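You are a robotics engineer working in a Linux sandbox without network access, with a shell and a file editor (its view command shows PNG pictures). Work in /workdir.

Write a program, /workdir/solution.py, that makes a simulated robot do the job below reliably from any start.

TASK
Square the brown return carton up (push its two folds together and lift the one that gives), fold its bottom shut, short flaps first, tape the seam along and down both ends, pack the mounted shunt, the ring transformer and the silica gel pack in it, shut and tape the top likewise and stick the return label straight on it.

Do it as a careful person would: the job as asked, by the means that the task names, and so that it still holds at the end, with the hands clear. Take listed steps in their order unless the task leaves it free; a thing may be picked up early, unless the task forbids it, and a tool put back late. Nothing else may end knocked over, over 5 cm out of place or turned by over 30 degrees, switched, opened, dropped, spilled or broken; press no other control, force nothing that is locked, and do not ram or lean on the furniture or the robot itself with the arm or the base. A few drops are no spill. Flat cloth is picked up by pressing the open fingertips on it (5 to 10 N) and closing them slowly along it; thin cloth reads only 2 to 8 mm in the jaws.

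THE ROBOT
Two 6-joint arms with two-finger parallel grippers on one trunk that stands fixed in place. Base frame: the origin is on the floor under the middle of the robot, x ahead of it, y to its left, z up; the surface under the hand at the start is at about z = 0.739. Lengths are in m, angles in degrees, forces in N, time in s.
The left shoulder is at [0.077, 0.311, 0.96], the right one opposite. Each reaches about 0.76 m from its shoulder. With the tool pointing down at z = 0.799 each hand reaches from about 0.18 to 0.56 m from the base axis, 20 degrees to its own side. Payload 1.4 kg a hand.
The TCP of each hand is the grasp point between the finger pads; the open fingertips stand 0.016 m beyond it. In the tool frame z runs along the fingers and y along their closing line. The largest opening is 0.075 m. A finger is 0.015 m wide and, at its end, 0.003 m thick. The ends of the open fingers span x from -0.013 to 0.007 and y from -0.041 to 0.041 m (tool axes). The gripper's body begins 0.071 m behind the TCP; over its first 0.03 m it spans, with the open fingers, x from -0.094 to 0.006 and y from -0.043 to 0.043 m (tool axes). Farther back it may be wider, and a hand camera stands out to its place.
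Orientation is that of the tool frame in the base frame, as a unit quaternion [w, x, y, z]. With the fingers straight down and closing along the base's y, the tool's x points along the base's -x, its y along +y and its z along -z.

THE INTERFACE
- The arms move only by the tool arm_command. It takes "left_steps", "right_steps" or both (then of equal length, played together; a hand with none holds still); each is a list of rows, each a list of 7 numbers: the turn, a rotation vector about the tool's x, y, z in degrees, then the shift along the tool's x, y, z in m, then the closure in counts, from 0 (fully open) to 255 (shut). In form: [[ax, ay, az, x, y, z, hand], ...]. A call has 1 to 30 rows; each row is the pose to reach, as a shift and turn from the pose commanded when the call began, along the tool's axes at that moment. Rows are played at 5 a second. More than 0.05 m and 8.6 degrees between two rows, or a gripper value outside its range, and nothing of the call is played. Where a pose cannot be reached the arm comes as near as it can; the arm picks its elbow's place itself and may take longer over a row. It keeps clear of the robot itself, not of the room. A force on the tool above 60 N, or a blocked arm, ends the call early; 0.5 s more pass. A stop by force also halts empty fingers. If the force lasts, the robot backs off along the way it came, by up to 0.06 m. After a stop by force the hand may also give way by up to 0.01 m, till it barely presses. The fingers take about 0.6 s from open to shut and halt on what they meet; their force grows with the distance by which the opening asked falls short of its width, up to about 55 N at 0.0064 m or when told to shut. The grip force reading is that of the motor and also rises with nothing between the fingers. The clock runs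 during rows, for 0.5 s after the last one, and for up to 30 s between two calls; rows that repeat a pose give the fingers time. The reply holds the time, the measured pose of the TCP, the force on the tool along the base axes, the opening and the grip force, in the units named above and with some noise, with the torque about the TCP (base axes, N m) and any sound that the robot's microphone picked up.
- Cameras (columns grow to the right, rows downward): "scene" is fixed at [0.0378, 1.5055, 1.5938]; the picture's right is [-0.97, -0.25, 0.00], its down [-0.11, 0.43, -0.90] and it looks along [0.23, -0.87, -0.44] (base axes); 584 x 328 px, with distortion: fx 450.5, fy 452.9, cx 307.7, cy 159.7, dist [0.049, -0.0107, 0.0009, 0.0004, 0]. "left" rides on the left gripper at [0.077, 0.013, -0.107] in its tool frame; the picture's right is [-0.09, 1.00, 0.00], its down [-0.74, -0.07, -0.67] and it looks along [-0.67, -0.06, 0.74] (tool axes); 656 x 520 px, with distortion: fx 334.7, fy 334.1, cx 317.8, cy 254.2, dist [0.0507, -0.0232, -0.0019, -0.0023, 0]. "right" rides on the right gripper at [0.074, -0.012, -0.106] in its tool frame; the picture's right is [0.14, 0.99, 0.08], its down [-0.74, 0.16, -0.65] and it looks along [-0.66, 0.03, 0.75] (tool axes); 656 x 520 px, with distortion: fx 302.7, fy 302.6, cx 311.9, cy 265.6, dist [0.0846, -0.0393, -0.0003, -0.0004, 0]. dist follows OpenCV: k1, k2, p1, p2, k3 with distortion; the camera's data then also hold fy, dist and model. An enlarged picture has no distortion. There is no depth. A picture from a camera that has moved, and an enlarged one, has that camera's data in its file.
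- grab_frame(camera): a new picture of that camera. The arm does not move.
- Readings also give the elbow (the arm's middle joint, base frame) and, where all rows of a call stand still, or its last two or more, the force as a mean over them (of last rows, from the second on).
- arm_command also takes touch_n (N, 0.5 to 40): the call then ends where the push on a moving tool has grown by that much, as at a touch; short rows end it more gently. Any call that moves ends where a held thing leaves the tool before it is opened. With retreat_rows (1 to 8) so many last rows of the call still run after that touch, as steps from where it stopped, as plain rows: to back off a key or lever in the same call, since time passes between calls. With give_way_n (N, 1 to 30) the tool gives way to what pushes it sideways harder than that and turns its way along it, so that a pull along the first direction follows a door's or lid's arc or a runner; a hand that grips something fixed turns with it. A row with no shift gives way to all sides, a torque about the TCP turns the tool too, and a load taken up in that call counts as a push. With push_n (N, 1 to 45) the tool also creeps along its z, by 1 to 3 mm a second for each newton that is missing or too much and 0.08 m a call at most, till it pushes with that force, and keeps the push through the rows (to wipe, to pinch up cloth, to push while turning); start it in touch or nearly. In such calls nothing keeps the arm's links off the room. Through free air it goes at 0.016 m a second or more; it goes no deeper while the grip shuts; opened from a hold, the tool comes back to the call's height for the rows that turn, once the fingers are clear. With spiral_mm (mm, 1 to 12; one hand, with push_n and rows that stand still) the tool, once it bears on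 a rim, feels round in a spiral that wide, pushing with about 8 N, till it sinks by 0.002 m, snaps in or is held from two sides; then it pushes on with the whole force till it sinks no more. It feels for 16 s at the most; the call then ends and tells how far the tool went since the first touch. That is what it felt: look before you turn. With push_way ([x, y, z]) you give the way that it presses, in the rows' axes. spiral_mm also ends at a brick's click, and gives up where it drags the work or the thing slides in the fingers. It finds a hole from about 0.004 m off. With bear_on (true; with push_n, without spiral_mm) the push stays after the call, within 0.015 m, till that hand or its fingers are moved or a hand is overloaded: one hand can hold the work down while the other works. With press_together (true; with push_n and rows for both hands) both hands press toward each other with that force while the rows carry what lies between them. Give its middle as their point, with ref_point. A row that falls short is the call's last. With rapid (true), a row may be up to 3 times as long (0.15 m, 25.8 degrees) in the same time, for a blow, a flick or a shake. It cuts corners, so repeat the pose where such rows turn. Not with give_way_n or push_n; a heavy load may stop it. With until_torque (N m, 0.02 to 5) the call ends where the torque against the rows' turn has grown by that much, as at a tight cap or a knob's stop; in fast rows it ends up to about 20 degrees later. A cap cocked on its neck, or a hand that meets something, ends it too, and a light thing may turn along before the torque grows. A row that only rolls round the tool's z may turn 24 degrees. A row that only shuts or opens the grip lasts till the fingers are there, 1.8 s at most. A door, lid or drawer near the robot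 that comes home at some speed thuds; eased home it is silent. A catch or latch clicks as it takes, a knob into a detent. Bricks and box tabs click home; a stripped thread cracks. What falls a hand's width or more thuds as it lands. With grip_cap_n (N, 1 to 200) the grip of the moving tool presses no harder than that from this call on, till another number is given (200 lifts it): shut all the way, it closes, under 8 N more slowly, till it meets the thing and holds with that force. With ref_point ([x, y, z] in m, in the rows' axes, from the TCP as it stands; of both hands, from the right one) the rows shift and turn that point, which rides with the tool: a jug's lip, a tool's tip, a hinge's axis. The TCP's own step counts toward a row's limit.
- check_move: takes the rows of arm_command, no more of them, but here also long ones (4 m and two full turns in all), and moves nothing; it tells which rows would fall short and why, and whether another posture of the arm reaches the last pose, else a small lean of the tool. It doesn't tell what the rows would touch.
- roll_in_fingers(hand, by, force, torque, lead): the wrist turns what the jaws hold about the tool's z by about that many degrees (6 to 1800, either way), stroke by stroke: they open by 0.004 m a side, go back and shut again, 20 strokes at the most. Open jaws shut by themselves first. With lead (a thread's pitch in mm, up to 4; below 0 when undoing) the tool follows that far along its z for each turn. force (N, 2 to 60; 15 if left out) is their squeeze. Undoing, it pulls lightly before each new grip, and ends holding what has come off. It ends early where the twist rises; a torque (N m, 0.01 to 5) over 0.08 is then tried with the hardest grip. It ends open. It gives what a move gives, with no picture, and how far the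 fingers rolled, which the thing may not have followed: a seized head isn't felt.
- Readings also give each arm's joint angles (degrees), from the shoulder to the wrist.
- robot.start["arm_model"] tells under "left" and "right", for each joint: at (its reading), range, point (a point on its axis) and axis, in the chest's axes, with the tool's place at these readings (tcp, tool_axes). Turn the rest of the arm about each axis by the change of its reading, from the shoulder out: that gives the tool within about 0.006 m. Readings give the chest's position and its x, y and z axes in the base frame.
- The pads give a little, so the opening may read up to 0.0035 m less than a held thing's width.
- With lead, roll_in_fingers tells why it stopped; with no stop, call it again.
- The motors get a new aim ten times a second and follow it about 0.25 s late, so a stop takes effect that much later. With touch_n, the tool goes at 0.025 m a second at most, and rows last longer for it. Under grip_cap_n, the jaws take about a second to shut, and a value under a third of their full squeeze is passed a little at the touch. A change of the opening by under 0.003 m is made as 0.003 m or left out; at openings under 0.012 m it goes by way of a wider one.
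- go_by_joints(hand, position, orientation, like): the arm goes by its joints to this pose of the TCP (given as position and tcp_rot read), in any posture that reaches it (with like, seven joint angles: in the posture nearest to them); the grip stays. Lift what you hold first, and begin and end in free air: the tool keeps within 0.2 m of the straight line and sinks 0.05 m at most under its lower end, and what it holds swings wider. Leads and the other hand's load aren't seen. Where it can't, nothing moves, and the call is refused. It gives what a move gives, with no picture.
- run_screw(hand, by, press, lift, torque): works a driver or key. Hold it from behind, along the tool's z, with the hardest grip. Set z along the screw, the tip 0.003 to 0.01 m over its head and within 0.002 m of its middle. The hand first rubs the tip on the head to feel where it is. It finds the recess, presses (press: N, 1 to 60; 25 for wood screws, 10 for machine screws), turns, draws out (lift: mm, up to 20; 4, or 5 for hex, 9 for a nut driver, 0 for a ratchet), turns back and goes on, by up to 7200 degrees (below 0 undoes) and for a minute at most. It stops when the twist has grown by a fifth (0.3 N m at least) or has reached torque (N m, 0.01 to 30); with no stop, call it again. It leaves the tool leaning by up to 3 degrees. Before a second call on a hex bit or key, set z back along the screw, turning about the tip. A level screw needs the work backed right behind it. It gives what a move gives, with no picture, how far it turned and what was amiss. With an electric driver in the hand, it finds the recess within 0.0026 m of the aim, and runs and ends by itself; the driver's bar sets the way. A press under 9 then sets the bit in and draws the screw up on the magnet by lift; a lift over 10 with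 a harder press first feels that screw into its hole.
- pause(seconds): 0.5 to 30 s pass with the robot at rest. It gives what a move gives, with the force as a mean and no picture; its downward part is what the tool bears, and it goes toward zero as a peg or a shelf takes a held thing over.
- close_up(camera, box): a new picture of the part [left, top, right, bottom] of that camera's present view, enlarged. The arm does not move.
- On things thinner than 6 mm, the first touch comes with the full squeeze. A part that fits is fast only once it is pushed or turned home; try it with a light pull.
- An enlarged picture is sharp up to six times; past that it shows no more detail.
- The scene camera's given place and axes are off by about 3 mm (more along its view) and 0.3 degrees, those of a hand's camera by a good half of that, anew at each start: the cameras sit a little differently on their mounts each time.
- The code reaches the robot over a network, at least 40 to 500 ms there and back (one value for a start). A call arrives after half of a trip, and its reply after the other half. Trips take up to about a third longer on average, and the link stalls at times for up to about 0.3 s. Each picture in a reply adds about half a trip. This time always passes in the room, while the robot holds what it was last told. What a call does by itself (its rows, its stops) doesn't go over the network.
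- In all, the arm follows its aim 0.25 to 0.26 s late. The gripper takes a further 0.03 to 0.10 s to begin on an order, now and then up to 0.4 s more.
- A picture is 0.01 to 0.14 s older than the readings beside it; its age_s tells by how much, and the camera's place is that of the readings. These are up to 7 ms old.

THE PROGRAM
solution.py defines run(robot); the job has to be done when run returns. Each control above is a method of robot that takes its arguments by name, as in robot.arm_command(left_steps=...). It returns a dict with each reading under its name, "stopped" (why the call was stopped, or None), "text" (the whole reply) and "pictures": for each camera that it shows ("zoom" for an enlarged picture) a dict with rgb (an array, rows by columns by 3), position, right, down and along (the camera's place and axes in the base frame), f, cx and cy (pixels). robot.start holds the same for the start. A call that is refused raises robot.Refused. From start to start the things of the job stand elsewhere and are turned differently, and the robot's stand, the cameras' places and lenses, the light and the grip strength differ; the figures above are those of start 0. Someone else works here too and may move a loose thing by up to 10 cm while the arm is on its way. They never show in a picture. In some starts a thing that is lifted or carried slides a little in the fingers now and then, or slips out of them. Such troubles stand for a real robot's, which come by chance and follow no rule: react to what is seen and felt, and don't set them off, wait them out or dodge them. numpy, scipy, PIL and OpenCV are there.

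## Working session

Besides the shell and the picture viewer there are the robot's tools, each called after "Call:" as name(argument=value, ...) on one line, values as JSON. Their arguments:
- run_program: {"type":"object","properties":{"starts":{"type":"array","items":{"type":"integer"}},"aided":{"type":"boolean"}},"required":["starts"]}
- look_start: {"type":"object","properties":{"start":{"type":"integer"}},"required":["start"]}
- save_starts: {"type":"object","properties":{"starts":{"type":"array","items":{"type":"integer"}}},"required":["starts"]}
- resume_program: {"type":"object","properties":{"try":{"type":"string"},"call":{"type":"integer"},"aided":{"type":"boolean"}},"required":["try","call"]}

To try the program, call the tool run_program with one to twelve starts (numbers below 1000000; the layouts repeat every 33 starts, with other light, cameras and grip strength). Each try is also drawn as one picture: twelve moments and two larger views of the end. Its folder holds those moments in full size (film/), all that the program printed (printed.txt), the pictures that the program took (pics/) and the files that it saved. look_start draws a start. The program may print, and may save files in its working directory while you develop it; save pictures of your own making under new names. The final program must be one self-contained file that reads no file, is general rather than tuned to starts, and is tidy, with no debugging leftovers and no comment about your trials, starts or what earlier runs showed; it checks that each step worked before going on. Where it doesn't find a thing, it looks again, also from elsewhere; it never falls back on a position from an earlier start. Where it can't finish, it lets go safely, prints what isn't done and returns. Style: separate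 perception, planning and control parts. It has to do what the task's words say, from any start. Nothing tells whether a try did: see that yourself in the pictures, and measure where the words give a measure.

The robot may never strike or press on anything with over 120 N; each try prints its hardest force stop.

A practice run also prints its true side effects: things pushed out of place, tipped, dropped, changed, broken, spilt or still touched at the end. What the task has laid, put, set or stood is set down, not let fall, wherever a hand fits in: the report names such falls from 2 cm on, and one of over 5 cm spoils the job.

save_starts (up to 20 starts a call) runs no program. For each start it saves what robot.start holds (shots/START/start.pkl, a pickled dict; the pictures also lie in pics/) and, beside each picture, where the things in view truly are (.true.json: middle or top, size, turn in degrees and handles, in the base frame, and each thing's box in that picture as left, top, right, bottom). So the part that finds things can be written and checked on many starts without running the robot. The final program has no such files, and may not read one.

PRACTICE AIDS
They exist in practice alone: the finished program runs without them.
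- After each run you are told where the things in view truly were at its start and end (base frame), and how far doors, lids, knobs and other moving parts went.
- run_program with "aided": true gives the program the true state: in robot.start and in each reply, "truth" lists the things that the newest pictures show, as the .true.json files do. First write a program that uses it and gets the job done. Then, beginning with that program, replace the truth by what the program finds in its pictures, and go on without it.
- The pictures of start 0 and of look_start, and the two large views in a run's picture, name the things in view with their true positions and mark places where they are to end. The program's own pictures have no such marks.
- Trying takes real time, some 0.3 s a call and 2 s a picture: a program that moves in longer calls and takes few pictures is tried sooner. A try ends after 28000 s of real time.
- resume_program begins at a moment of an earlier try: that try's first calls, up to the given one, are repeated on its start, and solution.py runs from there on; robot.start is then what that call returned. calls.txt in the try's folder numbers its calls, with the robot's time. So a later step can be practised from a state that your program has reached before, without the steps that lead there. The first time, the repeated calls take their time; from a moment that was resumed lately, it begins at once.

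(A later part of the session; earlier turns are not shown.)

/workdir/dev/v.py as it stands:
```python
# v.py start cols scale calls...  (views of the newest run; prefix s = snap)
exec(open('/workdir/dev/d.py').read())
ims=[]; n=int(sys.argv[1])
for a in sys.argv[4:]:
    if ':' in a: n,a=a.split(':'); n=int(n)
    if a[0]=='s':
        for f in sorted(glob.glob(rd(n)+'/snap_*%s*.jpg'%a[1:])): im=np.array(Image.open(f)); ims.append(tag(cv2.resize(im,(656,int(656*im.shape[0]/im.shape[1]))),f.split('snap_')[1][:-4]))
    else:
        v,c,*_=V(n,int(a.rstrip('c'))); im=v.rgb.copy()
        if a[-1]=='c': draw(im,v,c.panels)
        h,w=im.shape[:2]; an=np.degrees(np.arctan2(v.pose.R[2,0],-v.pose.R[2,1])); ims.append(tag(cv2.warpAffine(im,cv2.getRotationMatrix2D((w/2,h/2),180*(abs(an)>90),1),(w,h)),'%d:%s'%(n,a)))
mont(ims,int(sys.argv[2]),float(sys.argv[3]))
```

Call:
run_program(starts=[30,9,0,14,21,3], aided=true)

```text
start 30: the program ran to its end; ended at 512 s after 213 calls; force stops 0; side effects: none; picture: runs/064_start30/film.png
truly, at the start (base frame, m): brown return carton middle [0.405, 0.128, 0.743], turned -91.0 degrees; mounted shunt middle [0.519, 0.299, 0.757], turned -19.0 degrees; brown return carton inside top [0.355, 0.129, 0.82], turned -91.0 degrees; ring transformer middle [0.303, 0.291, 0.759], turned -113.0 degrees; silica gel pack middle [0.621, 0.395, 0.755], turned 84.0 degrees; return label middle [0.628, -0.374, 0.817], turned -86.0 degrees; brown return carton back bottom flap middle [0.309, -0.021, 0.752], turned to 0.0 degrees (shut 90.0, open 0.0); brown return carton left bottom flap middle [0.316, 0.164, 0.75], turned to 0.0 degrees (shut 90.0, open 0.0); brown return carton front bottom flap middle [0.311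, 0.129, 0.743], turned to 0.0 degrees (shut 90.0, open 0.0); brown return carton left wall middle [0.406, 0.163, 0.75], turned to 2.0 degrees (shut 90.0, open 0.0); brown return carton back wall middle [0.403, -0.022, 0.752], turned to 178.0 degrees (shut 90.0, open 0.0); brown return carton left top flap middle [0.496, 0.162, 0.75], turned to 0.0 degrees (shut 90.0, open 0.0); brown return carton back top flap middle [0.497, -0.023, 0.752], turned to 0.0 degrees (shut 90.0, open 0.0); brown return carton front top flap middle [0.499, 0.127, 0.743], turned to 0.0 degrees (shut 90.0, open 0.0); red tape gun middle [0.408, -0.283, 0.771], turned 18.0 degrees
truly, at the end (base frame, m): brown return carton middle [0.487, 0.093, 0.743], turned -93.0 degrees; mounted shunt middle [0.519, 0.299, 0.757], turned -19.0 degrees; brown return carton inside top [0.437, 0.096, 0.82], turned -93.0 degrees; ring transformer middle [0.303, 0.291, 0.759], turned -113.0 degrees; silica gel pack middle [0.621, 0.395, 0.755], turned 84.0 degrees; return label middle [0.628, -0.374, 0.817], turned -86.0 degrees; brown return carton back bottom flap middle [0.385, -0.052, 0.752], turned to 0.5 degrees (shut 90.0, open 0.0); brown return carton back wall middle [0.479, -0.057, 0.752], turned to 178.0 degrees (shut 90.0, open 0.0); brown return carton right wall middle [0.477, -0.092, 0.746], turned to 2.0 degrees (shut 90.0, open 0.0); brown return carton left bottom flap middle [0.399, 0.133, 0.75], turned to 0.4 degrees (shut 90.0, open 0.0); brown return carton left wall middle [0.489, 0.128, 0.75], turned to 2.0 degrees (shut 90.0, open 0.0); brown return carton front bottom flap middle [0.393, 0.098, 0.743], turned to -0.0 degrees (shut 90.0, open 0.0); brown return carton back top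 flap middle [0.572, -0.062, 0.752], turned to 0.0 degrees (shut 90.0, open 0.0); brown return carton right top flap middle [0.567, -0.097, 0.746], turned to -0.0 degrees (shut 90.0, open 0.0); brown return carton left top flap middle [0.579, 0.123, 0.75], turned to 0.0 degrees (shut 90.0, open 0.0); brown return carton front top flap middle [0.581, 0.088, 0.743], turned to 0.0 degrees (shut 90.0, open 0.0)
truly, parts that move: brown return carton back bottom flap turns from 90 (shut) to 0 (open) degrees: 0 at the start, 0 to 0.5 on the way, 0.5 at the end; brown return carton left bottom flap turns from 90 (shut) to 0 (open) degrees: 0 at the start, 0 to 0.4 on the way, 0.4 at the end; brown return carton front bottom flap turns from 90 (shut) to 0 (open) degrees: 0 at the start, 0 to 0 on the way, -0 at the end; brown return carton left wall turns from 90 (shut) to 0 (open) degrees: 2 at the start, 2 to 2 on the way, 2 at the end; brown return carton back wall turns from 90 (shut) to 0 (open) degrees: 178 at the start, 178 to 178 on the way, 178 at the end; brown return carton left top flap turns from 90 (shut) to 0 (open) degrees: 0 at the start, 0 to 0 on the way, 0 at the end; brown return carton back top flap turns from 90 (shut) to 0 (open) degrees: 0 at the start, 0 to 0 on the way, 0 at the end; brown return carton front top flap turns from 90 (shut) to 0 (open) degrees: 0 at the start, 0 to 0 on the way, 0 at the end
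Trouble while trying to square the carton up: the carton did not open.
Trouble while trying to square the carton up: the carton did not open.
Trouble while trying to square the carton up: the carton did not open.
Trouble while trying to square the carton up: the carton did not open.
FAILED 1 square the carton up
real 490 cpu 40

start 9: the program ran to its end; ended at 1420 s after 644 calls; force stops 0; side effects: none; picture: runs/064_start9/film.png
truly, at the start (base frame, m): brown return carton middle [0.489, 0.125, 0.747], turned -80.0 degrees; mounted shunt middle [0.491, 0.417, 0.76], turned -88.0 degrees; brown return carton inside top [0.441, 0.117, 0.824], turned -80.0 degrees; ring transformer middle [0.707, 0.185, 0.764], turned -98.0 degrees; silica gel pack middle [0.705, 0.329, 0.761], turned 49.0 degrees; return label middle [0.583, -0.429, 0.821], turned -127.0 degrees; brown return carton back bottom flap middle [0.423, -0.038, 0.757], turned to 0.0 degrees (shut 90.0, open 0.0); brown return carton left bottom flap middle [0.395, 0.145, 0.754], turned to 0.0 degrees (shut 90.0, open 0.0); brown return carton front bottom flap middle [0.397, 0.109, 0.747], turned to 0.0 degrees (shut 90.0, open 0.0); brown return carton back wall middle [0.515, -0.022, 0.757], turned to 178.0 degrees (shut 90.0, open 0.0); brown return carton left wall middle [0.483, 0.16, 0.754], turned to 2.0 degrees (shut 90.0, open 0.0); brown return carton left top flap middle [0.572, 0.175, 0.754], turned to 0.0 degrees (shut 90.0, open 0.0); brown return carton back top flap middle [0.608, -0.006, 0.757], turned to 0.0 degrees (shut 90.0, open 0.0); brown return carton front top flap middle [0.582, 0.142, 0.747], turned to 0.0 degrees (shut 90.0, open 0.0);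 red tape gun middle [0.594, -0.266, 0.775], turned -14.0 degrees
truly, at the end (base frame, m): brown return carton middle [0.537, 0.231, 0.885], turned -15.0 degrees; mounted shunt middle [0.491, 0.417, 0.76], turned -88.0 degrees; brown return carton inside top [0.529, 0.201, 0.799], turned -15.0 degrees; ring transformer middle [0.707, 0.185, 0.764], turned -98.0 degrees; silica gel pack middle [0.705, 0.329, 0.761], turned 49.0 degrees; return label middle [0.583, -0.429, 0.821], turned -127.0 degrees; brown return carton left top flap middle [0.402, 0.147, 0.91], turned to -0.0 degrees (shut 90.0, open 0.0); brown return carton front top flap middle [0.522, 0.175, 0.959], turned to 1.4 degrees (shut 90.0, open 0.0); brown return carton left wall middle [0.416, 0.2, 0.838], turned to 87.4 degrees (shut 90.0, open 0.0); brown return carton back top flap middle [0.497, 0.057, 0.866], turned to 0.9 degrees (shut 90.0, open 0.0); brown return carton right top flap middle [0.619, 0.09, 0.91], turned to 0.0 degrees (shut 90.0, open 0.0); brown return carton left bottom flap middle [0.462, 0.223, 0.797], turned to 87.7 degrees (shut 90.0, open 0.0); brown return carton back wall middle [0.512, 0.111, 0.792], turned to 92.6 degrees (shut 90.0, open 0.0); brown return carton front bottom flap middle [0.551, 0.286, 0.811], turned to 0.6 degrees (shut 90.0, open 0.0); brown return carton right wall middle [0.633, 0.142, 0.838], turned to 87.4 degrees (shut 90.0, open 0.0); brown return carton right bottom flap middle [0.603, 0.18, 0.799], turned to 94.2 degrees (shut 90.0, open 0.0)
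truly, parts that move: brown return carton back bottom flap turns from 90 (shut) to 0 (open) degrees: 0 at the start, -13.1 to 90.3 on the way, 50.7 at the end; brown return carton left bottom flap turns from 90 (shut) to 0 (open) degrees: 0 at the start, 0 to 151.8 on the way, 87.7 at the end; brown return carton front bottom flap turns from 90 (shut) to 0 (open) degrees: 0 at the start, -2.9 to 10.8 on the way, 0.6 at the end; brown return carton back wall turns from 90 (shut) to 0 (open) degrees: 178 at the start, 45 to 178 on the way, 92.6 at the end; brown return carton left wall turns from 90 (shut) to 0 (open) degrees: 2 at the start, 2 to 135 on the way, 87.4 at the end; brown return carton left top flap turns from 90 (shut) to 0 (open) degrees: 0 at the start, 0 to 0 on the way, -0 at the end; brown return carton back top flap turns from 90 (shut) to 0 (open) degrees: 0 at the start, -0.7 to 10.3 on the way, 0.9 at the end; brown return carton front top flap turns from 90 (shut) to 0 (open) degrees: 0 at the start, -0.7 to 2.9 on the way, 1.4 at the end
Trouble while trying to find the things: the ring transformer was not found.
Trouble while trying to square the carton up: the carton did not open.
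Trouble while trying to square the carton up: the carton did not open.
Trouble while trying to fold the short bottom flaps: the short flaps do not stay folded.
Trouble while trying to fold the short bottom flaps: the short flaps do not stay folded.
Trouble while trying to fold the long bottom flaps: the carton was not found.
Trouble while trying to fold the long bottom flaps: the carton was not found.
Trouble while trying to fold the long bottom flaps: the carton was not found.
Trouble while trying to fold the long bottom flaps: the carton was not found.
FAILED 3 fold the long bottom flaps
real 1618 cpu 117

start 0: the program ran to its end; ended at 1730 s after 801 calls; force stops 0; side effects: ret ring on the floor; picture: runs/064_start0/film.png
truly, at the start (base frame, m): brown return carton middle [0.42, -0.001, 0.74], turned -33.0 degrees; mounted shunt middle [0.651, 0.199, 0.755], turned 91.0 degrees; brown return carton inside top [0.393, -0.042, 0.817], turned -33.0 degrees; ring transformer middle [0.551, 0.141, 0.758], turned -12.0 degrees; silica gel pack middle [0.438, 0.328, 0.753], turned 167.0 degrees; brown return carton left bottom flap middle [0.341, -0.057, 0.747], turned to 0.0 degrees (shut 90.0, open 0.0); brown return carton front bottom flap middle [0.368, -0.079, 0.74], turned to 0.0 degrees (shut 90.0, open 0.0); brown return carton left wall middle [0.391, 0.018, 0.747], turned to 2.0 degrees (shut 90.0, open 0.0); brown return carton back bottom flap middle [0.493, -0.162, 0.75], turned to 0.0 degrees (shut 90.0, open 0.0); brown return carton back wall middle [0.545, -0.083, 0.75], turned to 178.0 degrees (shut 90.0, open 0.0); brown return carton left top flap middle [0.44, 0.093, 0.747], turned to 0.0 degrees (shut 90.0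, open 0.0); brown return carton front top flap middle [0.472, 0.077, 0.74], turned to 0.0 degrees (shut 90.0, open 0.0); brown return carton back top flap middle [0.597, -0.005, 0.75], turned to 0.0 degrees (shut 90.0, open 0.0); red tape gun middle [0.46, -0.397, 0.768], turned -5.0 degrees
truly, at the end (base frame, m): brown return carton middle [0.366, 0.047, 0.796], turned 53.0 degrees; mounted shunt middle [0.468, -0.019, 0.762], turned -127.0 degrees; brown return carton inside top [0.427, 0.001, 0.746], turned 53.0 degrees; silica gel pack middle [0.438, 0.328, 0.753], turned 167.0 degrees; return label middle [0.482, -0.637, 0.814], turned -76.0 degrees; brown return carton front top flap middle [0.367, 0.046, 0.89], turned to 1.4 degrees (shut 90.0, open 0.0); brown return carton right top flap middle [0.496, 0.093, 0.886], turned to 1.3 degrees (shut 90.0, open 0.0); brown return carton back top flap middle [0.493, -0.04, 0.89], turned to -0.4 degrees (shut 90.0, open 0.0); brown return carton left top flap middle [0.362, -0.087, 0.886], turned to -1.2 degrees (shut 90.0, open 0.0); brown return carton right wall middle [0.496, 0.093, 0.796], turned to 87.4 degrees (shut 90.0, open 0.0); brown return carton back wall middle [0.493, -0.04, 0.796], turned to 92.6 degrees (shut 90.0, open 0.0); brown return carton left wall middle [0.363, -0.086, 0.796], turned to 87.4 degrees (shut 90.0, open 0.0); brown return carton right bottom flap middle [0.475, 0.062, 0.744], turned to 89.9 degrees (shut 90.0, open 0.0); brown return carton front bottom flap middle [0.396, 0.024, 0.741], turned to 90.1 degrees (shut 90.0, open 0.0); brown return carton back bottom flap middle [0.462, -0.017, 0.741], turned to 90.2 degrees (shut 90.0, open 0.0); brown return carton left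 bottom flap middle [0.384, -0.055, 0.744], turned to 89.9 degrees (shut 90.0, open 0.0)
truly, parts that move: brown return carton left bottom flap turns from 90 (shut) to 0 (open) degrees: 0 at the start, 0 to 155.3 on the way, 89.9 at the end; brown return carton front bottom flap turns from 90 (shut) to 0 (open) degrees: 0 at the start, -2.6 to 90.3 on the way, 90.1 at the end; brown return carton left wall turns from 90 (shut) to 0 (open) degrees: 2 at the start, 2 to 135 on the way, 87.4 at the end; brown return carton back bottom flap turns from 90 (shut) to 0 (open) degrees: 0 at the start, -9.8 to 90.4 on the way, 90.2 at the end; brown return carton back wall turns from 90 (shut) to 0 (open) degrees: 178 at the start, 45 to 178 on the way, 92.6 at the end; brown return carton left top flap turns from 90 (shut) to 0 (open) degrees: 0 at the start, -4.7 to 0.4 on the way, -1.2 at the end; brown return carton front top flap turns from 90 (shut) to 0 (open) degrees: 0 at the start, -1.8 to 3.7 on the way, 1.4 at the end; brown return carton back top flap turns from 90 (shut) to 0 (open) degrees: 0 at the start, -1.6 to 5.9 on the way, -0.4 at the end
Trouble while trying to fold the short bottom flaps: the short flaps do not stay folded.
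Trouble while trying to fold the short bottom flaps: the short flaps do not stay folded.
Trouble while trying to pack the ring transformer: the ring transformer was not found.
Trouble while trying to pack the ring transformer: the ring transformer was not found.
Trouble while trying to pack the ring transformer: the ring transformer was not found.
Trouble while trying to pack the ring transformer: the ring transformer was not found.
FAILED 7 pack the ring transformer
real 2114 cpu 149

start 14: the program ran to its end; ended at 1809 s after 814 calls; force stops 0; side effects: none; picture: runs/064_start14/film.png
truly, at the start (base frame, m): brown return carton middle [0.339, 0.001, 0.739], turned -9.0 degrees; mounted shunt middle [0.402, 0.23, 0.752], turned -136.0 degrees; brown return carton inside top [0.331, -0.049, 0.815], turned -9.0 degrees; ring transformer middle [0.533, 0.296, 0.756], turned -58.0 degrees; silica gel pack middle [0.252, 0.361, 0.751], turned -125.0 degrees; return label middle [0.658, -0.394, 0.812], turned -105.0 degrees; brown return carton left bottom flap middle [0.291, -0.083, 0.745], turned to 0.0 degrees (shut 90.0, open 0.0); brown return carton front bottom flap middle [0.325, -0.092, 0.739], turned to 0.0 degrees (shut 90.0, open 0.0); brown return carton left wall middle [0.304, 0.006, 0.745], turned to 2.0 degrees (shut 90.0, open 0.0); brown return carton left top flap middle [0.318, 0.095, 0.745], turned to 0.0 degrees (shut 90.0, open 0.0); brown return carton front top flap middle [0.353, 0.093, 0.739], turned to 0.0 degrees (shut 90.0, open 0.0); brown return carton back bottom flap middle [0.473, -0.115, 0.748], turned to 0.0 degrees (shut 90.0, open 0.0); brown return carton back wall middle [0.487, -0.022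, 0.748], turned to 178.0 degrees (shut 90.0, open 0.0); red tape gun middle [0.417, -0.332, 0.766], turned 105.0 degrees; brown return carton back top flap middle [0.501, 0.071, 0.748], turned to 0.0 degrees (shut 90.0, open 0.0); brown return carton right top flap middle [0.535, 0.062, 0.741], turned to -0.0 degrees (shut 90.0, open 0.0)
truly, at the end (base frame, m): brown return carton middle [0.384, -0.161, 0.868], turned -28.0 degrees; mounted shunt middle [0.362, 0.28, 0.752], turned -171.0 degrees; ring transformer middle [0.532, 0.305, 0.756], turned -62.0 degrees; silica gel pack middle [0.252, 0.361, 0.751], turned -125.0 degrees; brown return carton front bottom flap middle [0.384, -0.16, 0.962], turned to 1.2 degrees (shut 90.0, open 0.0); brown return carton left bottom flap middle [0.358, -0.061, 0.92], turned to 89.9 degrees (shut 90.0, open 0.0); brown return carton back bottom flap middle [0.448, -0.055, 0.947], turned to 52.0 degrees (shut 90.0, open 0.0); brown return carton right bottom flap middle [0.489, -0.129, 0.92], turned to 90.0 degrees (shut 90.0, open 0.0); brown return carton left wall middle [0.325, -0.042, 0.868], turned to 87.4 degrees (shut 90.0, open 0.0); brown return carton right wall middle [0.522, -0.148, 0.868], turned to 87.4 degrees (shut 90.0, open 0.0); brown return carton back wall middle [0.462, -0.029, 0.868], turned to 92.6 degrees (shut 90.0, open 0.0); brown return carton front top flap middle [0.384, -0.16, 0.774], turned to 1.4 degrees (shut 90.0, open 0.0); brown return carton left top flap middle [0.325, -0.042, 0.778], turned to 0.7 degrees (shut 90.0, open 0.0); brown return carton right top flap middle [0.522, -0.148, 0.778], turned to 0.0 degrees (shut 90.0, open 0.0); red tape gun middle [0.357, -0.349, 0.766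], turned -82.0 degrees; brown return carton back top flap middle [0.462, -0.03, 0.774], turned to 1.2 degrees (shut 90.0, open 0.0)
truly, parts that move: brown return carton left bottom flap turns from 90 (shut) to 0 (open) degrees: 0 at the start, -2.8 to 155.8 on the way, 89.9 at the end; brown return carton front bottom flap turns from 90 (shut) to 0 (open) degrees: 0 at the start, -3.6 to 8.1 on the way, 1.2 at the end; brown return carton left wall turns from 90 (shut) to 0 (open) degrees: 2 at the start, 2 to 135 on the way, 87.4 at the end; brown return carton left top flap turns from 90 (shut) to 0 (open) degrees: 0 at the start, 0 to 1.3 on the way, 0.7 at the end; brown return carton front top flap turns from 90 (shut) to 0 (open) degrees: 0 at the start, 0 to 1.5 on the way, 1.4 at the end; brown return carton back bottom flap turns from 90 (shut) to 0 (open) degrees: 0 at the start, -4.8 to 90.3 on the way, 52 at the end; brown return carton back wall turns from 90 (shut) to 0 (open) degrees: 178 at the start, 45 to 178 on the way, 92.6 at the end; brown return carton back top flap turns from 90 (shut) to 0 (open) degrees: 0 at the start, -0.5 to 9.4 on the way, 1.2 at the end
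Trouble while trying to fold the short bottom flaps: the short flaps do not stay folded.
Trouble while trying to fold the long bottom flaps: the long flaps do not stay folded.
Trouble while trying to fold the long bottom flaps: the carton was not found.
Trouble while trying to fold the long bottom flaps: the carton has moved.
Trouble while trying to fold the long bottom flaps: the long flaps do not stay folded.
FAILED 3 fold the long bottom flaps
real 2146 cpu 124

start 21: the program ran to its end; ended at 1707 s after 851 calls; force stops 0; side effects: none; picture: runs/064_start21/film.png
truly, at the start (base frame, m): brown return carton middle [0.49, 0.09, 0.751], turned -118.0 degrees; mounted shunt middle [0.477, 0.356, 0.764], turned 151.0 degrees; brown return carton inside top [0.446, 0.113, 0.827], turned -118.0 degrees; ring transformer middle [0.376, 0.284, 0.766], turned 3.0 degrees; silica gel pack middle [0.693, 0.295, 0.763], turned 164.0 degrees; return label middle [0.369, -0.491, 0.824], turned -72.0 degrees; brown return carton right bottom flap middle [0.325, -0.032, 0.753], turned to -0.0 degrees (shut 90.0, open 0.0); brown return carton back bottom flap middle [0.337, 0.001, 0.76], turned to 0.0 degrees (shut 90.0, open 0.0); brown return carton back wall middle [0.42, -0.043, 0.76], turned to 178.0 degrees (shut 90.0, open 0.0); brown return carton left bottom flap middle [0.427, 0.163, 0.757], turned to 0.0 degrees (shut 90.0, open 0.0); brown return carton front bottom flap middle [0.407, 0.134, 0.751], turned to 0.0 degrees (shut 90.0, open 0.0); brown return carton back top flap middle [0.504, -0.086, 0.76], turned to 0.0 degrees (shut 90.0, open 0.0); brown return carton left wall middle [0.506, 0.121, 0.757], turned to 2.0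 degrees (shut 90.0, open 0.0); red tape gun middle [0.422, -0.303, 0.778], turned 8.0 degrees; brown return carton front top flap middle [0.573, 0.047, 0.751], turned to 0.0 degrees (shut 90.0, open 0.0); brown return carton left top flap middle [0.586, 0.079, 0.757], turned to 0.0 degrees (shut 90.0, open 0.0)
truly, at the end (base frame, m): brown return carton middle [0.422, -0.107, 0.88], turned -26.0 degrees; mounted shunt middle [0.477, 0.356, 0.764], turned 151.0 degrees; brown return carton inside top [0.456, -0.038, 0.93], turned -26.0 degrees; ring transformer middle [0.428, 0.49, 0.766], turned 177.0 degrees; silica gel pack middle [0.693, 0.295, 0.763], turned 164.0 degrees; return label middle [0.369, -0.491, 0.824], turned -72.0 degrees; brown return carton front bottom flap middle [0.435, -0.08, 0.96], turned to 50.5 degrees (shut 90.0, open 0.0); brown return carton back bottom flap middle [0.482, 0.002, 0.96], turned to 50.7 degrees (shut 90.0, open 0.0); brown return carton left bottom flap middle [0.392, -0.008, 0.933], turned to 88.7 degrees (shut 90.0, open 0.0); brown return carton right bottom flap middle [0.525, -0.07, 0.932], turned to 90.2 degrees (shut 90.0, open 0.0); brown return carton left wall middle [0.358, 0.01, 0.88], turned to 87.7 degrees (shut 90.0, open 0.0); brown return carton back wall middle [0.495, 0.029, 0.88], turned to 92.3 degrees (shut 90.0, open 0.0); brown return carton right wall middle [0.559, -0.088, 0.88], turned to 87.7 degrees (shut 90.0, open 0.0); brown return carton front top flap middle [0.423, -0.106, 0.786], turned to 0.8 degrees (shut 90.0, open 0.0); red tape gun middle [0.422, -0.303, 0.778], turned 8.0 degrees; brown return carton left top flap middle [0.358, 0.01, 0.79], turned to -0.4 degrees (shut 90.0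, open 0.0)
truly, parts that move: brown return carton right bottom flap turns from 90 (shut) to 0 (open) degrees: -0 at the start, -0.1 to 152.1 on the way, 90.2 at the end; brown return carton back bottom flap turns from 90 (shut) to 0 (open) degrees: 0 at the start, -5.3 to 90.3 on the way, 50.7 at the end; brown return carton back wall turns from 90 (shut) to 0 (open) degrees: 178 at the start, 45 to 178 on the way, 92.3 at the end; brown return carton left bottom flap turns from 90 (shut) to 0 (open) degrees: 0 at the start, -0.7 to 151 on the way, 88.7 at the end; brown return carton front bottom flap turns from 90 (shut) to 0 (open) degrees: 0 at the start, -2.6 to 90.1 on the way, 50.5 at the end; brown return carton back top flap turns from 90 (shut) to 0 (open) degrees: 0 at the start, -0.7 to 12.1 on the way, 1.2 at the end; brown return carton left wall turns from 90 (shut) to 0 (open) degrees: 2 at the start, 2 to 135 on the way, 87.7 at the end; brown return carton front top flap turns from 90 (shut) to 0 (open) degrees: 0 at the start, 0 to 1.3 on the way, 0.8 at the end
Trouble while trying to square the carton up: the carton did not open.
Trouble while trying to square the carton up: the carton did not open.
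Trouble while trying to fold the short bottom flaps: the short flaps do not stay folded.
Trouble while trying to fold the long bottom flaps: the carton has moved.
Trouble while trying to fold the long bottom flaps: the long flaps do not stay folded.
Trouble while trying to fold the long bottom flaps: the long flaps do not stay folded.
Trouble while trying to fold the long bottom flaps: the long flaps do not stay folded.
FAILED 3 fold the long bottom flaps
real 2046 cpu 136

start 3: the program ran to its end; ended at 2479 s after 1194 calls; force stops 0; side effects: none; picture: runs/064_start3/film.png
truly, at the start (base frame, m): brown return carton middle [0.505, 0.269, 0.744], turned -86.0 degrees; mounted shunt middle [0.402, 0.467, 0.758], turned 83.0 degrees; brown return carton inside top [0.456, 0.266, 0.82], turned -86.0 degrees; ring transformer middle [0.269, 0.488, 0.761], turned 110.0 degrees; silica gel pack middle [0.557, 0.468, 0.756], turned 89.0 degrees; return label middle [0.609, -0.329, 0.817], turned -83.0 degrees; brown return carton back bottom flap middle [0.421, 0.114, 0.753], turned to 0.0 degrees (shut 90.0, open 0.0); brown return carton right bottom flap middle [0.427, 0.079, 0.746], turned to -0.0 degrees (shut 90.0, open 0.0); brown return carton left bottom flap middle [0.413, 0.298, 0.75], turned to 0.0 degrees (shut 90.0, open 0.0); brown return carton front bottom flap middle [0.412, 0.263, 0.744], turned to 0.0 degrees (shut 90.0, open 0.0); brown return carton left wall middle [0.503, 0.304, 0.75], turned to 2.0 degrees (shut 90.0, open 0.0); brown return carton back wall middle [0.515, 0.12, 0.753], turned to 178.0 degrees (shut 90.0, open 0.0); red tape gun middle [0.495, -0.192, 0.771], turned 34.0 degrees; brown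 return carton left top flap middle [0.593, 0.31, 0.75], turned to 0.0 degrees (shut 90.0, open 0.0); brown return carton front top flap middle [0.599, 0.275, 0.744], turned to 0.0 degrees (shut 90.0, open 0.0); brown return carton back top flap middle [0.608, 0.126, 0.753], turned to 0.0 degrees (shut 90.0, open 0.0)
truly, at the end (base frame, m): brown return carton middle [0.385, -0.179, 0.873], turned -30.0 degrees; mounted shunt middle [0.402, 0.467, 0.758], turned 83.0 degrees; brown return carton inside top [0.424, -0.112, 0.923], turned -30.0 degrees; ring transformer middle [0.269, 0.488, 0.761], turned 110.0 degrees; silica gel pack middle [0.557, 0.468, 0.756], turned 89.0 degrees; brown return carton front bottom flap middle [0.386, -0.178, 0.967], turned to 1.3 degrees (shut 90.0, open 0.0); brown return carton back bottom flap middle [0.453, -0.075, 0.954], turned to 50.0 degrees (shut 90.0, open 0.0); brown return carton left bottom flap middle [0.362, -0.079, 0.925], turned to 90.7 degrees (shut 90.0, open 0.0); brown return carton right bottom flap middle [0.491, -0.15, 0.926], turned to 88.7 degrees (shut 90.0, open 0.0); brown return carton left wall middle [0.33, -0.058, 0.873], turned to 87.4 degrees (shut 90.0, open 0.0); brown return carton back wall middle [0.468, -0.049, 0.873], turned to 92.6 degrees (shut 90.0, open 0.0); brown return carton right wall middle [0.523, -0.17, 0.873], turned to 87.4 degrees (shut 90.0, open 0.0); brown return carton left top flap middle [0.329, -0.058, 0.783], turned to -0.4 degrees (shut 90.0, open 0.0); brown return carton back top flap middle [0.467, -0.05, 0.78], turned to 1.2 degrees (shut 90.0, open 0.0); red tape gun middle [0.36, -0.288, 0.771], turned -69.0 degrees; brown return carton right top flap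 middle [0.523, -0.17, 0.783], turned to 0.7 degrees (shut 90.0, open 0.0)
truly, parts that move: brown return carton back bottom flap turns from 90 (shut) to 0 (open) degrees: 0 at the start, -13.6 to 90 on the way, 50 at the end; brown return carton right bottom flap turns from 90 (shut) to 0 (open) degrees: -0 at the start, -0.1 to 145.1 on the way, 88.7 at the end; brown return carton left bottom flap turns from 90 (shut) to 0 (open) degrees: 0 at the start, -1 to 155.7 on the way, 90.7 at the end; brown return carton front bottom flap turns from 90 (shut) to 0 (open) degrees: 0 at the start, -4.5 to 12.6 on the way, 1.3 at the end; brown return carton left wall turns from 90 (shut) to 0 (open) degrees: 2 at the start, 2 to 135 on the way, 87.4 at the end; brown return carton back wall turns from 90 (shut) to 0 (open) degrees: 178 at the start, 45 to 178 on the way, 92.6 at the end; brown return carton left top flap turns from 90 (shut) to 0 (open) degrees: 0 at the start, -0.5 to 0 on the way, -0.4 at the end; brown return carton front top flap turns from 90 (shut) to 0 (open) degrees: 0 at the start, 0 to 2.9 on the way, 1.7 at the end
Trouble while trying to square the carton up: the carton did not open.
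Trouble while trying to fold the short bottom flaps: the short flaps do not stay folded.
Trouble while trying to fold the short bottom flaps: the short flaps do not stay folded.
Trouble while trying to fold the short bottom flaps: the short flaps do not stay folded.
Trouble while trying to fold the long bottom flaps: the long flaps do not stay folded.
Trouble while trying to fold the long bottom flaps: the long flaps do not stay folded.
Trouble while trying to fold the long bottom flaps: the long flaps do not stay folded.
Trouble while trying to fold the long bottom flaps: the long flaps do not stay folded.
FAILED 3 fold the long bottom flaps
real 2980 cpu 169
```

```bash
cd /workdir; cat dev/sq.py; python3 dev/sq.py 30:0 30:1 9:0 9:2 0:0 21:0 21:2 2>&1 | cut -c1-200
```

```text
# sq.py start [run]: tips in the carton's frame during open_walls
exec(open('/workdir/dev/d.py').read())
def tips_in(n,func,run='*',which=0,step=1):
    d=rd(n,run); cell=undump(d+'/%d.ckpt'%step)[0]; L=pickle.load(open(d+'/log.pkl','rb')); k=-1; prev=False; out=[]
    for l in L:
        on=func in l[2] and 'approach' not in l[2] and 'see_carton' not in l[2] and 'snap' not in l[2]
        if on and not prev: k+=1; vs=[int(f[-8:-4]) for f in glob.glob(d+'/view_*')]; c=V(n,max(v for v in vs if v<l[0]),run)[1]
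        prev=on
        if on and k==which and 'left_position' in l[4]:
            o=l[4]; s=[]
            for h in HANDS:
                a=cell.bot[h]; a.read(o); P=a.pose; t=TIP if h=='left' else TIP-np.sign(P.R[2,1])*Y*.0375
                s.append('%s %s F%s'%(h[0].upper() if h+'_steps' in l[3] else h[0],(c.pose.local(P(t))*1e3).round(1),(np.array(o[h+'_force'])@c.pose.R).round().astype(int)))
            print(l[0],*s)
for a in sys.argv[1:]:
    n,w=(a+':0').split(':')[:2]; print('==',a); tips_in(int(n),'open_walls',which=int(w))
== 30:0
106 L [  19.9 -141.9    8.7] F[0 0 2] r [269.9 -29.6  41.2] F[0 0 2]
107 L [  20.7 -127.8    9. ] F[-3 -2  2] r [269.9 -29.6  41.2] F[0 1 1]
108 L [  21.5 -125.6    5. ] F[-2 -2  3] r [269.9 -29.6  41.2] F[0 1 2]
109 L [  23.  -123.     5.1] F[0 0 1] r [269.5 -29.8  41.4] F[0 1 0]
110 L [  24.4 -125.3    3.6] F[0 1 3] r [269.5 -29.8  41.4] F[0 0 0]
111 l [  24.4 -125.4    3.6] F[1 3 4] R [269.9 -27.    2.9] F[-1 -4  2]
112 l [  24.4 -125.4    3.6] F[2 2 4] R [248.6 -29.   45.6] F[ 1  4 -2]
113 l [  24.4 -125.4    3.5] F[1 2 4] R [ 56.  -29.2 139.4] F[ 2 -7  0]
114 l [  24.4 -125.4    3.5] F[1 1 5] R [ -8.6 -26.7  95.6] F[ 4 -5  1]
115 l [  24.4 -125.5    3.5] F[2 1 4] R [160.7 -27.2 134.3] F[-1  4  0]
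116 L [  23.6 -124.1    5.5] F[ 3  2 -1] r [160.7 -27.4 134.4] F[-1  4 -1]
117 L [  21.4 -167.2   36.4] F[ 2  1 -2] R [180.5 -28.3 155.2] F[-1  0 -2]
== 30:1
134 L [  20.  -142.6    7.6] F[0 2 1] r [269. -29.  43.] F[ 0 -1  2]
135 L [  22.3 -127.2    9.2] F[-2 -3  2] r [269. -29.  43.] F[ 0 -1  2]
136 L [  19.5 -126.3    5. ] F[0 0 3] r [269. -29.  43.] F[ 0 -1  2]
137 L [  22.6 -123.4    5.2] F[1 0 0] r [268.7 -29.2  43.3] F[-1  0  1]
138 L [  23.2 -125.9    3.7] F[3 3 2] r [268.7 -29.3  43.5] F[ 0 -1  1]
139 l [  23.3 -126.     3.7] F[2 2 4] R [269.3 -28.5   3.4] F[ 0 -3  2]
140 l [  23.  -126.2    3.7] F[3 3 3] R [249.2 -27.9  47.3] F[ 2  5 -3]
141 l [  22.9 -126.2    3.7] F[2 3 3] R [ 56.2 -30.2 139.6] F[ 3 -5  0]
142 l [  22.9 -126.2    3.7] F[2 3 3] R [ -8.5 -26.6  96.8] F[ 3 -3  1]
143 l [  22.8 -126.3    3.8] F[3 2 3] R [161.9 -27.7 135.3] F[-1  0  2]
144 L [  21.4 -125.7    6.6] F[ 3  2 -2] r [161.9 -27.7 135.3] F[-1  1  1]
145 L [  20.3 -167.2   40.8] F[ 2  2 -2] R [180.6 -28.4 155.8] F[ 0  0 -2]
== 9:0
172 L [  18.9 -143.3    7.7] F[0 0 3] r [270.6 -27.8  41.8] F[0 1 1]
173 L [  23.2 -139.1   10.3] F[ 0 -1  2] r [270.6 -27.8  41.8] F[1 0 2]
174 L [  19.7 -143.     8. ] F[1 1 1] r [270.6 -27.8  41.8] F[-1 -1  2]
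175 L [  20.8 -129.     8.9] F[-3 -3  3] r [270.6 -27.8  41.8] F[0 0 1]
176 L [  21.7 -126.2    5.7] F[-2 -3  3] r [270.6 -27.8  41.8] F[0 0 3]
177 L [  22.7 -123.9    5.4] F[1 0 1] r [270.1 -27.7  42.2] F[0 0 0]
178 L [  24.4 -125.8    4. ] F[0 2 5] r [270.1 -27.7  42.2] F[0 0 0]
179 l [  24.3 -125.8    3.9] F[0 2 4] R [271.  -26.7   4.1] F[-1 -6  2]
180 l [  24.4 -125.8    3.9] F[1 1 4] R [270.6 -25.8   4.3] F[-1 -6  3]
181 l [  24.4 -125.8    3.9] F[1 2 3] R [270.6 -27.3   2.9] F[1 2 1]
182 l [  24.4 -125.9    3.9] F[1 1 5] R [247.6 -29.1  46.5] F[ 0  4 -3]
183 l [  24.4 -125.9    3.9] F[2 2 6] R [ 55.8 -29.7 139.4] F[ 4 -6  0]
184 l [  24.4 -125.9    3.9] F[0 1 5] R [ -8.7 -29.2  95.1] F[ 5 -7  1]
185 l [  24.4 -125.9    3.9] F[1 1 5] R [162.  -27.9 130.9] F[-1  6 -1]
186 L [  23.5 -124.7    6.2] F[ 0  2 -2] r [162.1 -27.9 130.9] F[-1  6 -1]
187 L [  20.2 -168.9   37.8] F[ 2  2 -2] R [182.3 -28.  153.4] F[ 0 -1 -2]
== 9:2
245 L [  19.2 -143.5    8.3] F[1 1 2] r [270.1 -26.4  44.4] F[0 1 2]
246 L [  22.5 -139.5   10.4] F[-1 -2  1] r [270.1 -26.4  44.4] F[-1  1  2]
247 L [  20.1 -142.6    8.7] F[0 1 2] r [270.1 -26.4  44.4] F[0 1 1]
248 L [  19.9 -128.5    8.8] F[-2 -4  2] r [270.1 -26.4  44.4] F[0 1 2]
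249 L [  21.2 -124.9    5.6] F[-1 -3  3] r [270.1 -26.4  44.4] F[0 0 3]
250 L [  21.8 -123.6    5.4] F[ 1 -1  0] r [269.6 -26.3  44.8] F[ 0  0 -1]
251 L [  23.9 -125.6    3.7] F[2 3 3] r [269.6 -26.3  44.8] F[-1 -1  1]
252 l [  23.9 -125.6    3.7] F[1 3 4] R [270.4 -27.3   3. ] F[ 0 -1  2]
253 l [  23.9 -125.7    3.6] F[2 2 5] R [253.8 -30.6  38.5] F[ 1  2 -6]
254 l [  21.9 -126.3    3.9] F[2 3 4] R [ 58.9 -27.8 140.5] F[ 4 -6  1]
255 l [  18.7 -126.7    4. ] F[-1  5  4] R [ -0.3 -26.3 107.4] F[10 -6  5]
256 l [  18.7 -126.8    3.9] F[1 3 5] R [162.1 -27.3 134.4] F[-2  7 -1]
257 L [  17.6 -125.2    5.9] F[2 2 0] r [162.1 -27.4 134.4] F[-2  5 -2]
258 L [  21.1 -167.8   37.5] F[ 2  3 -3] R [182.5 -29.6 153.4] F[-1 -1 -4]
== 0:0
102 L [  20.6 -142.3    9.5] F[0 1 2] r [270.7 -27.9  44.1] F[-4 -7  2]
103 L [  19.6 -128.8    9.6] F[-3 -3  3] r [270.7 -27.9  44.1] F[-4 -6  2]
104 L [  20.6 -127.1    5.7] F[-4 -3  3] r [270.7 -27.9  44.1] F[-4 -8  2]
105 L [  22.1 -125.5    5.6] F[2 1 0] r [270.2 -27.7  44.3] F[0 1 1]
106 L [  23.3 -127.8    3.4] F[2 3 5] r [270.2 -27.7  44.3] F[0 0 0]
107 l [  23.3 -127.8    3.4] F[2 2 5] R [270.6 -26.1   3.8] F[-2 -7  2]
108 l [  23.2 -127.8    3.4] F[1 2 4] R [269.4 -27.2   2.3] F[2 3 2]
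109 l [  23.2 -127.9    3.3] F[2 2 6] R [253.4 -30.3  37.9] F[ 4  6 -5]
110 l [  21.7 -127.4    3.4] F[3 2 4] R [ 60.  -27.1 141.6] F[1 1 2]
111 l [  20.2 -127.1    3.6] F[1 2 5] R [  0.1 -27.1 107.8] F[ 6 -3  5]
112 l [  20.2 -127.2    3.6] F[2 2 5] R [162.5 -26.  138.1] F[-2 -6  1]
113 L [  19.8 -125.4    5.9] F[2 1 0] r [162.5 -27.  138.2] F[-3 -7  1]
114 L [  20.9 -170.5   39.2] F[ 4  2 -2] R [182.6 -27.3 158.4] F[-2 -8  0]
== 21:0
86 L [  18.8 -142.4    8.2] F[0 0 2] r [270.7 -27.5  43.9] F[0 0 3]
87 L [  22.2 -127.6    9.2] F[-3 -3  2] r [270.7 -27.5  43.9] F[0 0 2]
88 L [  19.6 -127.1    4.8] F[ 2 -1  2] r [270.6 -27.5  43.9] F[-1  0  3]
89 L [  22.5 -124.6    4.6] F[0 2 0] r [270.5 -27.6  44.5] F[0 0 1]
90 L [  22.5 -127.     3.3] F[1 3 3] r [270.4 -27.5  44.5] F[ 0 -1  0]
91 l [  22.5 -127.     3.2] F[1 3 4] R [270.4 -28.9   3. ] F[ 0 -2  2]
92 l [  22.2 -127.4    3.3] F[1 2 4] R [254.2 -31.7  38. ] F[ 3  3 -4]
93 l [  19.6 -132.1    0.1] F[1 2 4] R [ 55.8 -29.6 140. ] F[ 3 -6  0]
94 l [  19.6 -132.1    0.1] F[0 1 4] R [ -8.1 -29.2  95.8] F[ 4 -5  1]
95 l [  19.6 -132.1    0.1] F[0 2 4] R [162.3 -27.3 133.9] F[-1  5 -2]
96 L [  21.3 -129.7    4.2] F[ 3  1 -4] r [163.1 -29.2 133.5] F[-2  4 -2]
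97 L [  22.4 -168.2   39.4] F[ 3  2 -2] R [182.2 -28.7 154.3] F[-1  0 -2]
== 21:2
192 L [  19.3 -142.6    7.5] F[-1  0  2] r [270.9 -27.9  44.2] F[0 1 2]
193 L [  22.3 -126.6   10.2] F[-2 -3  2] r [270.9 -27.9  44.2] F[0 1 2]
194 L [  18.3 -126.4    4.3] F[ 0 -2  3] r [270.9 -27.9  44.2] F[0 0 2]
195 L [  20.8 -124.8    4.7] F[2 0 0] r [270.4 -28.1  44.8] F[1 0 0]
196 L [  20.5 -126.8    3.3] F[2 2 3] r [270.4 -28.1  44.8] F[-1  0  0]
197 l [  20.3 -126.9    3.2] F[1 1 4] R [271.  -26.1   3.4] F[-1 -6  2]
198 l [  20.3 -126.9    3.2] F[2 2 3] R [270.2 -27.8   2.8] F[0 1 2]
199 l [  19.6 -127.7    3.3] F[1 1 4] R [252.4 -31.   39.5] F[ 2  4 -4]
200 l [  11.8 -130.4    3.1] F[1 1 5] R [ 59.5 -26.3 139.6] F[ 5 -7  1]
201 l [  11.4 -130.5    3.1] F[0 1 4] R [ -5.  -29.3 104. ] F[ 7 -8  3]
202 l [  11.4 -130.6    3.1] F[2 0 5] R [161.7 -28.8 130. ] F[-1  6 -1]
203 L [  12.6 -128.8    5.5] F[ 1  1 -2] r [161.7 -28.8 130. ] F[-1  8 -1]
204 L [  19.6 -167.2   39.6] F[ 3  2 -2] R [181.1 -27.6 153.6] F[-1  2 -3]
```

```bash
cd /workdir && for n in 30 9 21 3; do echo "-- $n"; grep -A3 ">open_walls" runs/064_start$n/log.txt | grep -E "SNAP|NOTE|STOP" | cut -c1-150; grep -B2 ">open_walls" runs/064_start$n/log.txt | grep CARTON | cut -c1-100;  done; python3 dev/v.py 30 3 0.66 sopen_walls 9:sopen_walls 21:sopen_walls
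```

```text
-- 30
109 t263 STOP stopped in row 3 (left hand): the force on the tool changed by as much as was asked; the commanded pose now lies on the row's line, as f
137 t329 STOP stopped in row 2 (left hand): the force on the tool changed by as much as was asked; the commanded pose now lies on the row's line, as f
165 t396 STOP stopped in row 2 (left hand): the force on the tool changed by as much as was asked; the commanded pose now lies on the row's line, as f
195 t466 STOP stopped in row 2 (left hand): the force on the tool changed by as much as was asked; the commanded pose now lies on the row's line, as f
100 t246 CARTON [0.465 0.018 0.744] yaw -90 up None op 2 fl [ 0  0  0  0  0  0  0 -1]
129 t313 CARTON [0.471 0.018 0.744] yaw -91 up None op 2 fl [ 0  0  0  0  0  0  0 -1]
157 t380 CARTON [0.476 0.016 0.744] yaw -91 up None op 2 fl [ 0  0  0  0  0  0  0 -1]
187 t449 CARTON [0.48  0.015 0.744] yaw -92 up None op 2 fl [ 0  0  0  0  0  0  0 -1]
-- 9
177 t427 STOP stopped in row 3 (left hand): the force on the tool changed by as much as was asked; the commanded pose now lies on the row's line, as f
209 t497 STOP stopped in row 3 (left hand): the force on the tool changed by as much as was asked; the commanded pose now lies on the row's line, as f
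250 t596 STOP stopped in row 3 (left hand): the force on the tool changed by as much as was asked; the commanded pose now lies on the row's line, as f
166 t407 CARTON [0.501 0.036 0.75 ] yaw -93 up None op 2 fl [ 0  0  0  0  0  0 -1 -2]
199 t479 CARTON [0.507 0.034 0.75 ] yaw -94 up None op 2 fl [ 0  0  0  0  0  0 -1 -1]
239 t574 CARTON [0.499 0.04  0.75 ] yaw -97 up None op 2 fl [ 0  0  0  0  0  0  0 -1]
-- 21
89 t207 STOP stopped in row 2 (left hand): the force on the tool changed by as much as was asked; the commanded pose now lies on the row's line, as fa
164 t376 STOP stopped in row 2 (left hand): the force on the tool changed by as much as was asked; the commanded pose now lies on the row's line, as f
195 t438 STOP stopped in row 2 (left hand): the force on the tool changed by as much as was asked; the commanded pose now lies on the row's line, as f
80 t192 CARTON [0.466 0.051 0.753] yaw -90 up None op 3 fl [ 0  0  0  0  6  0  1 -2]
187 t425 CARTON [0.481 0.056 0.753] yaw -86 up None op 2 fl [ 0  0  0  0  0  0  0 -1]
-- 3
105 t254 STOP stopped in row 2 (left hand): the force on the tool changed by as much as was asked; the commanded pose now lies on the row's line, as f
147 t346 STOP stopped in row 2 (left hand): the force on the tool changed by as much as was asked; the commanded pose now lies on the row's line, as f
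96 t234 CARTON [0.499 0.061 0.749] yaw -84 up None op 3 fl [0 0 0 0 3 0 1 0]
138 t328 CARTON [0.499 0.062 0.749] yaw -84 up None op 3 fl [0 0 0 0 3 0 0 0]
```

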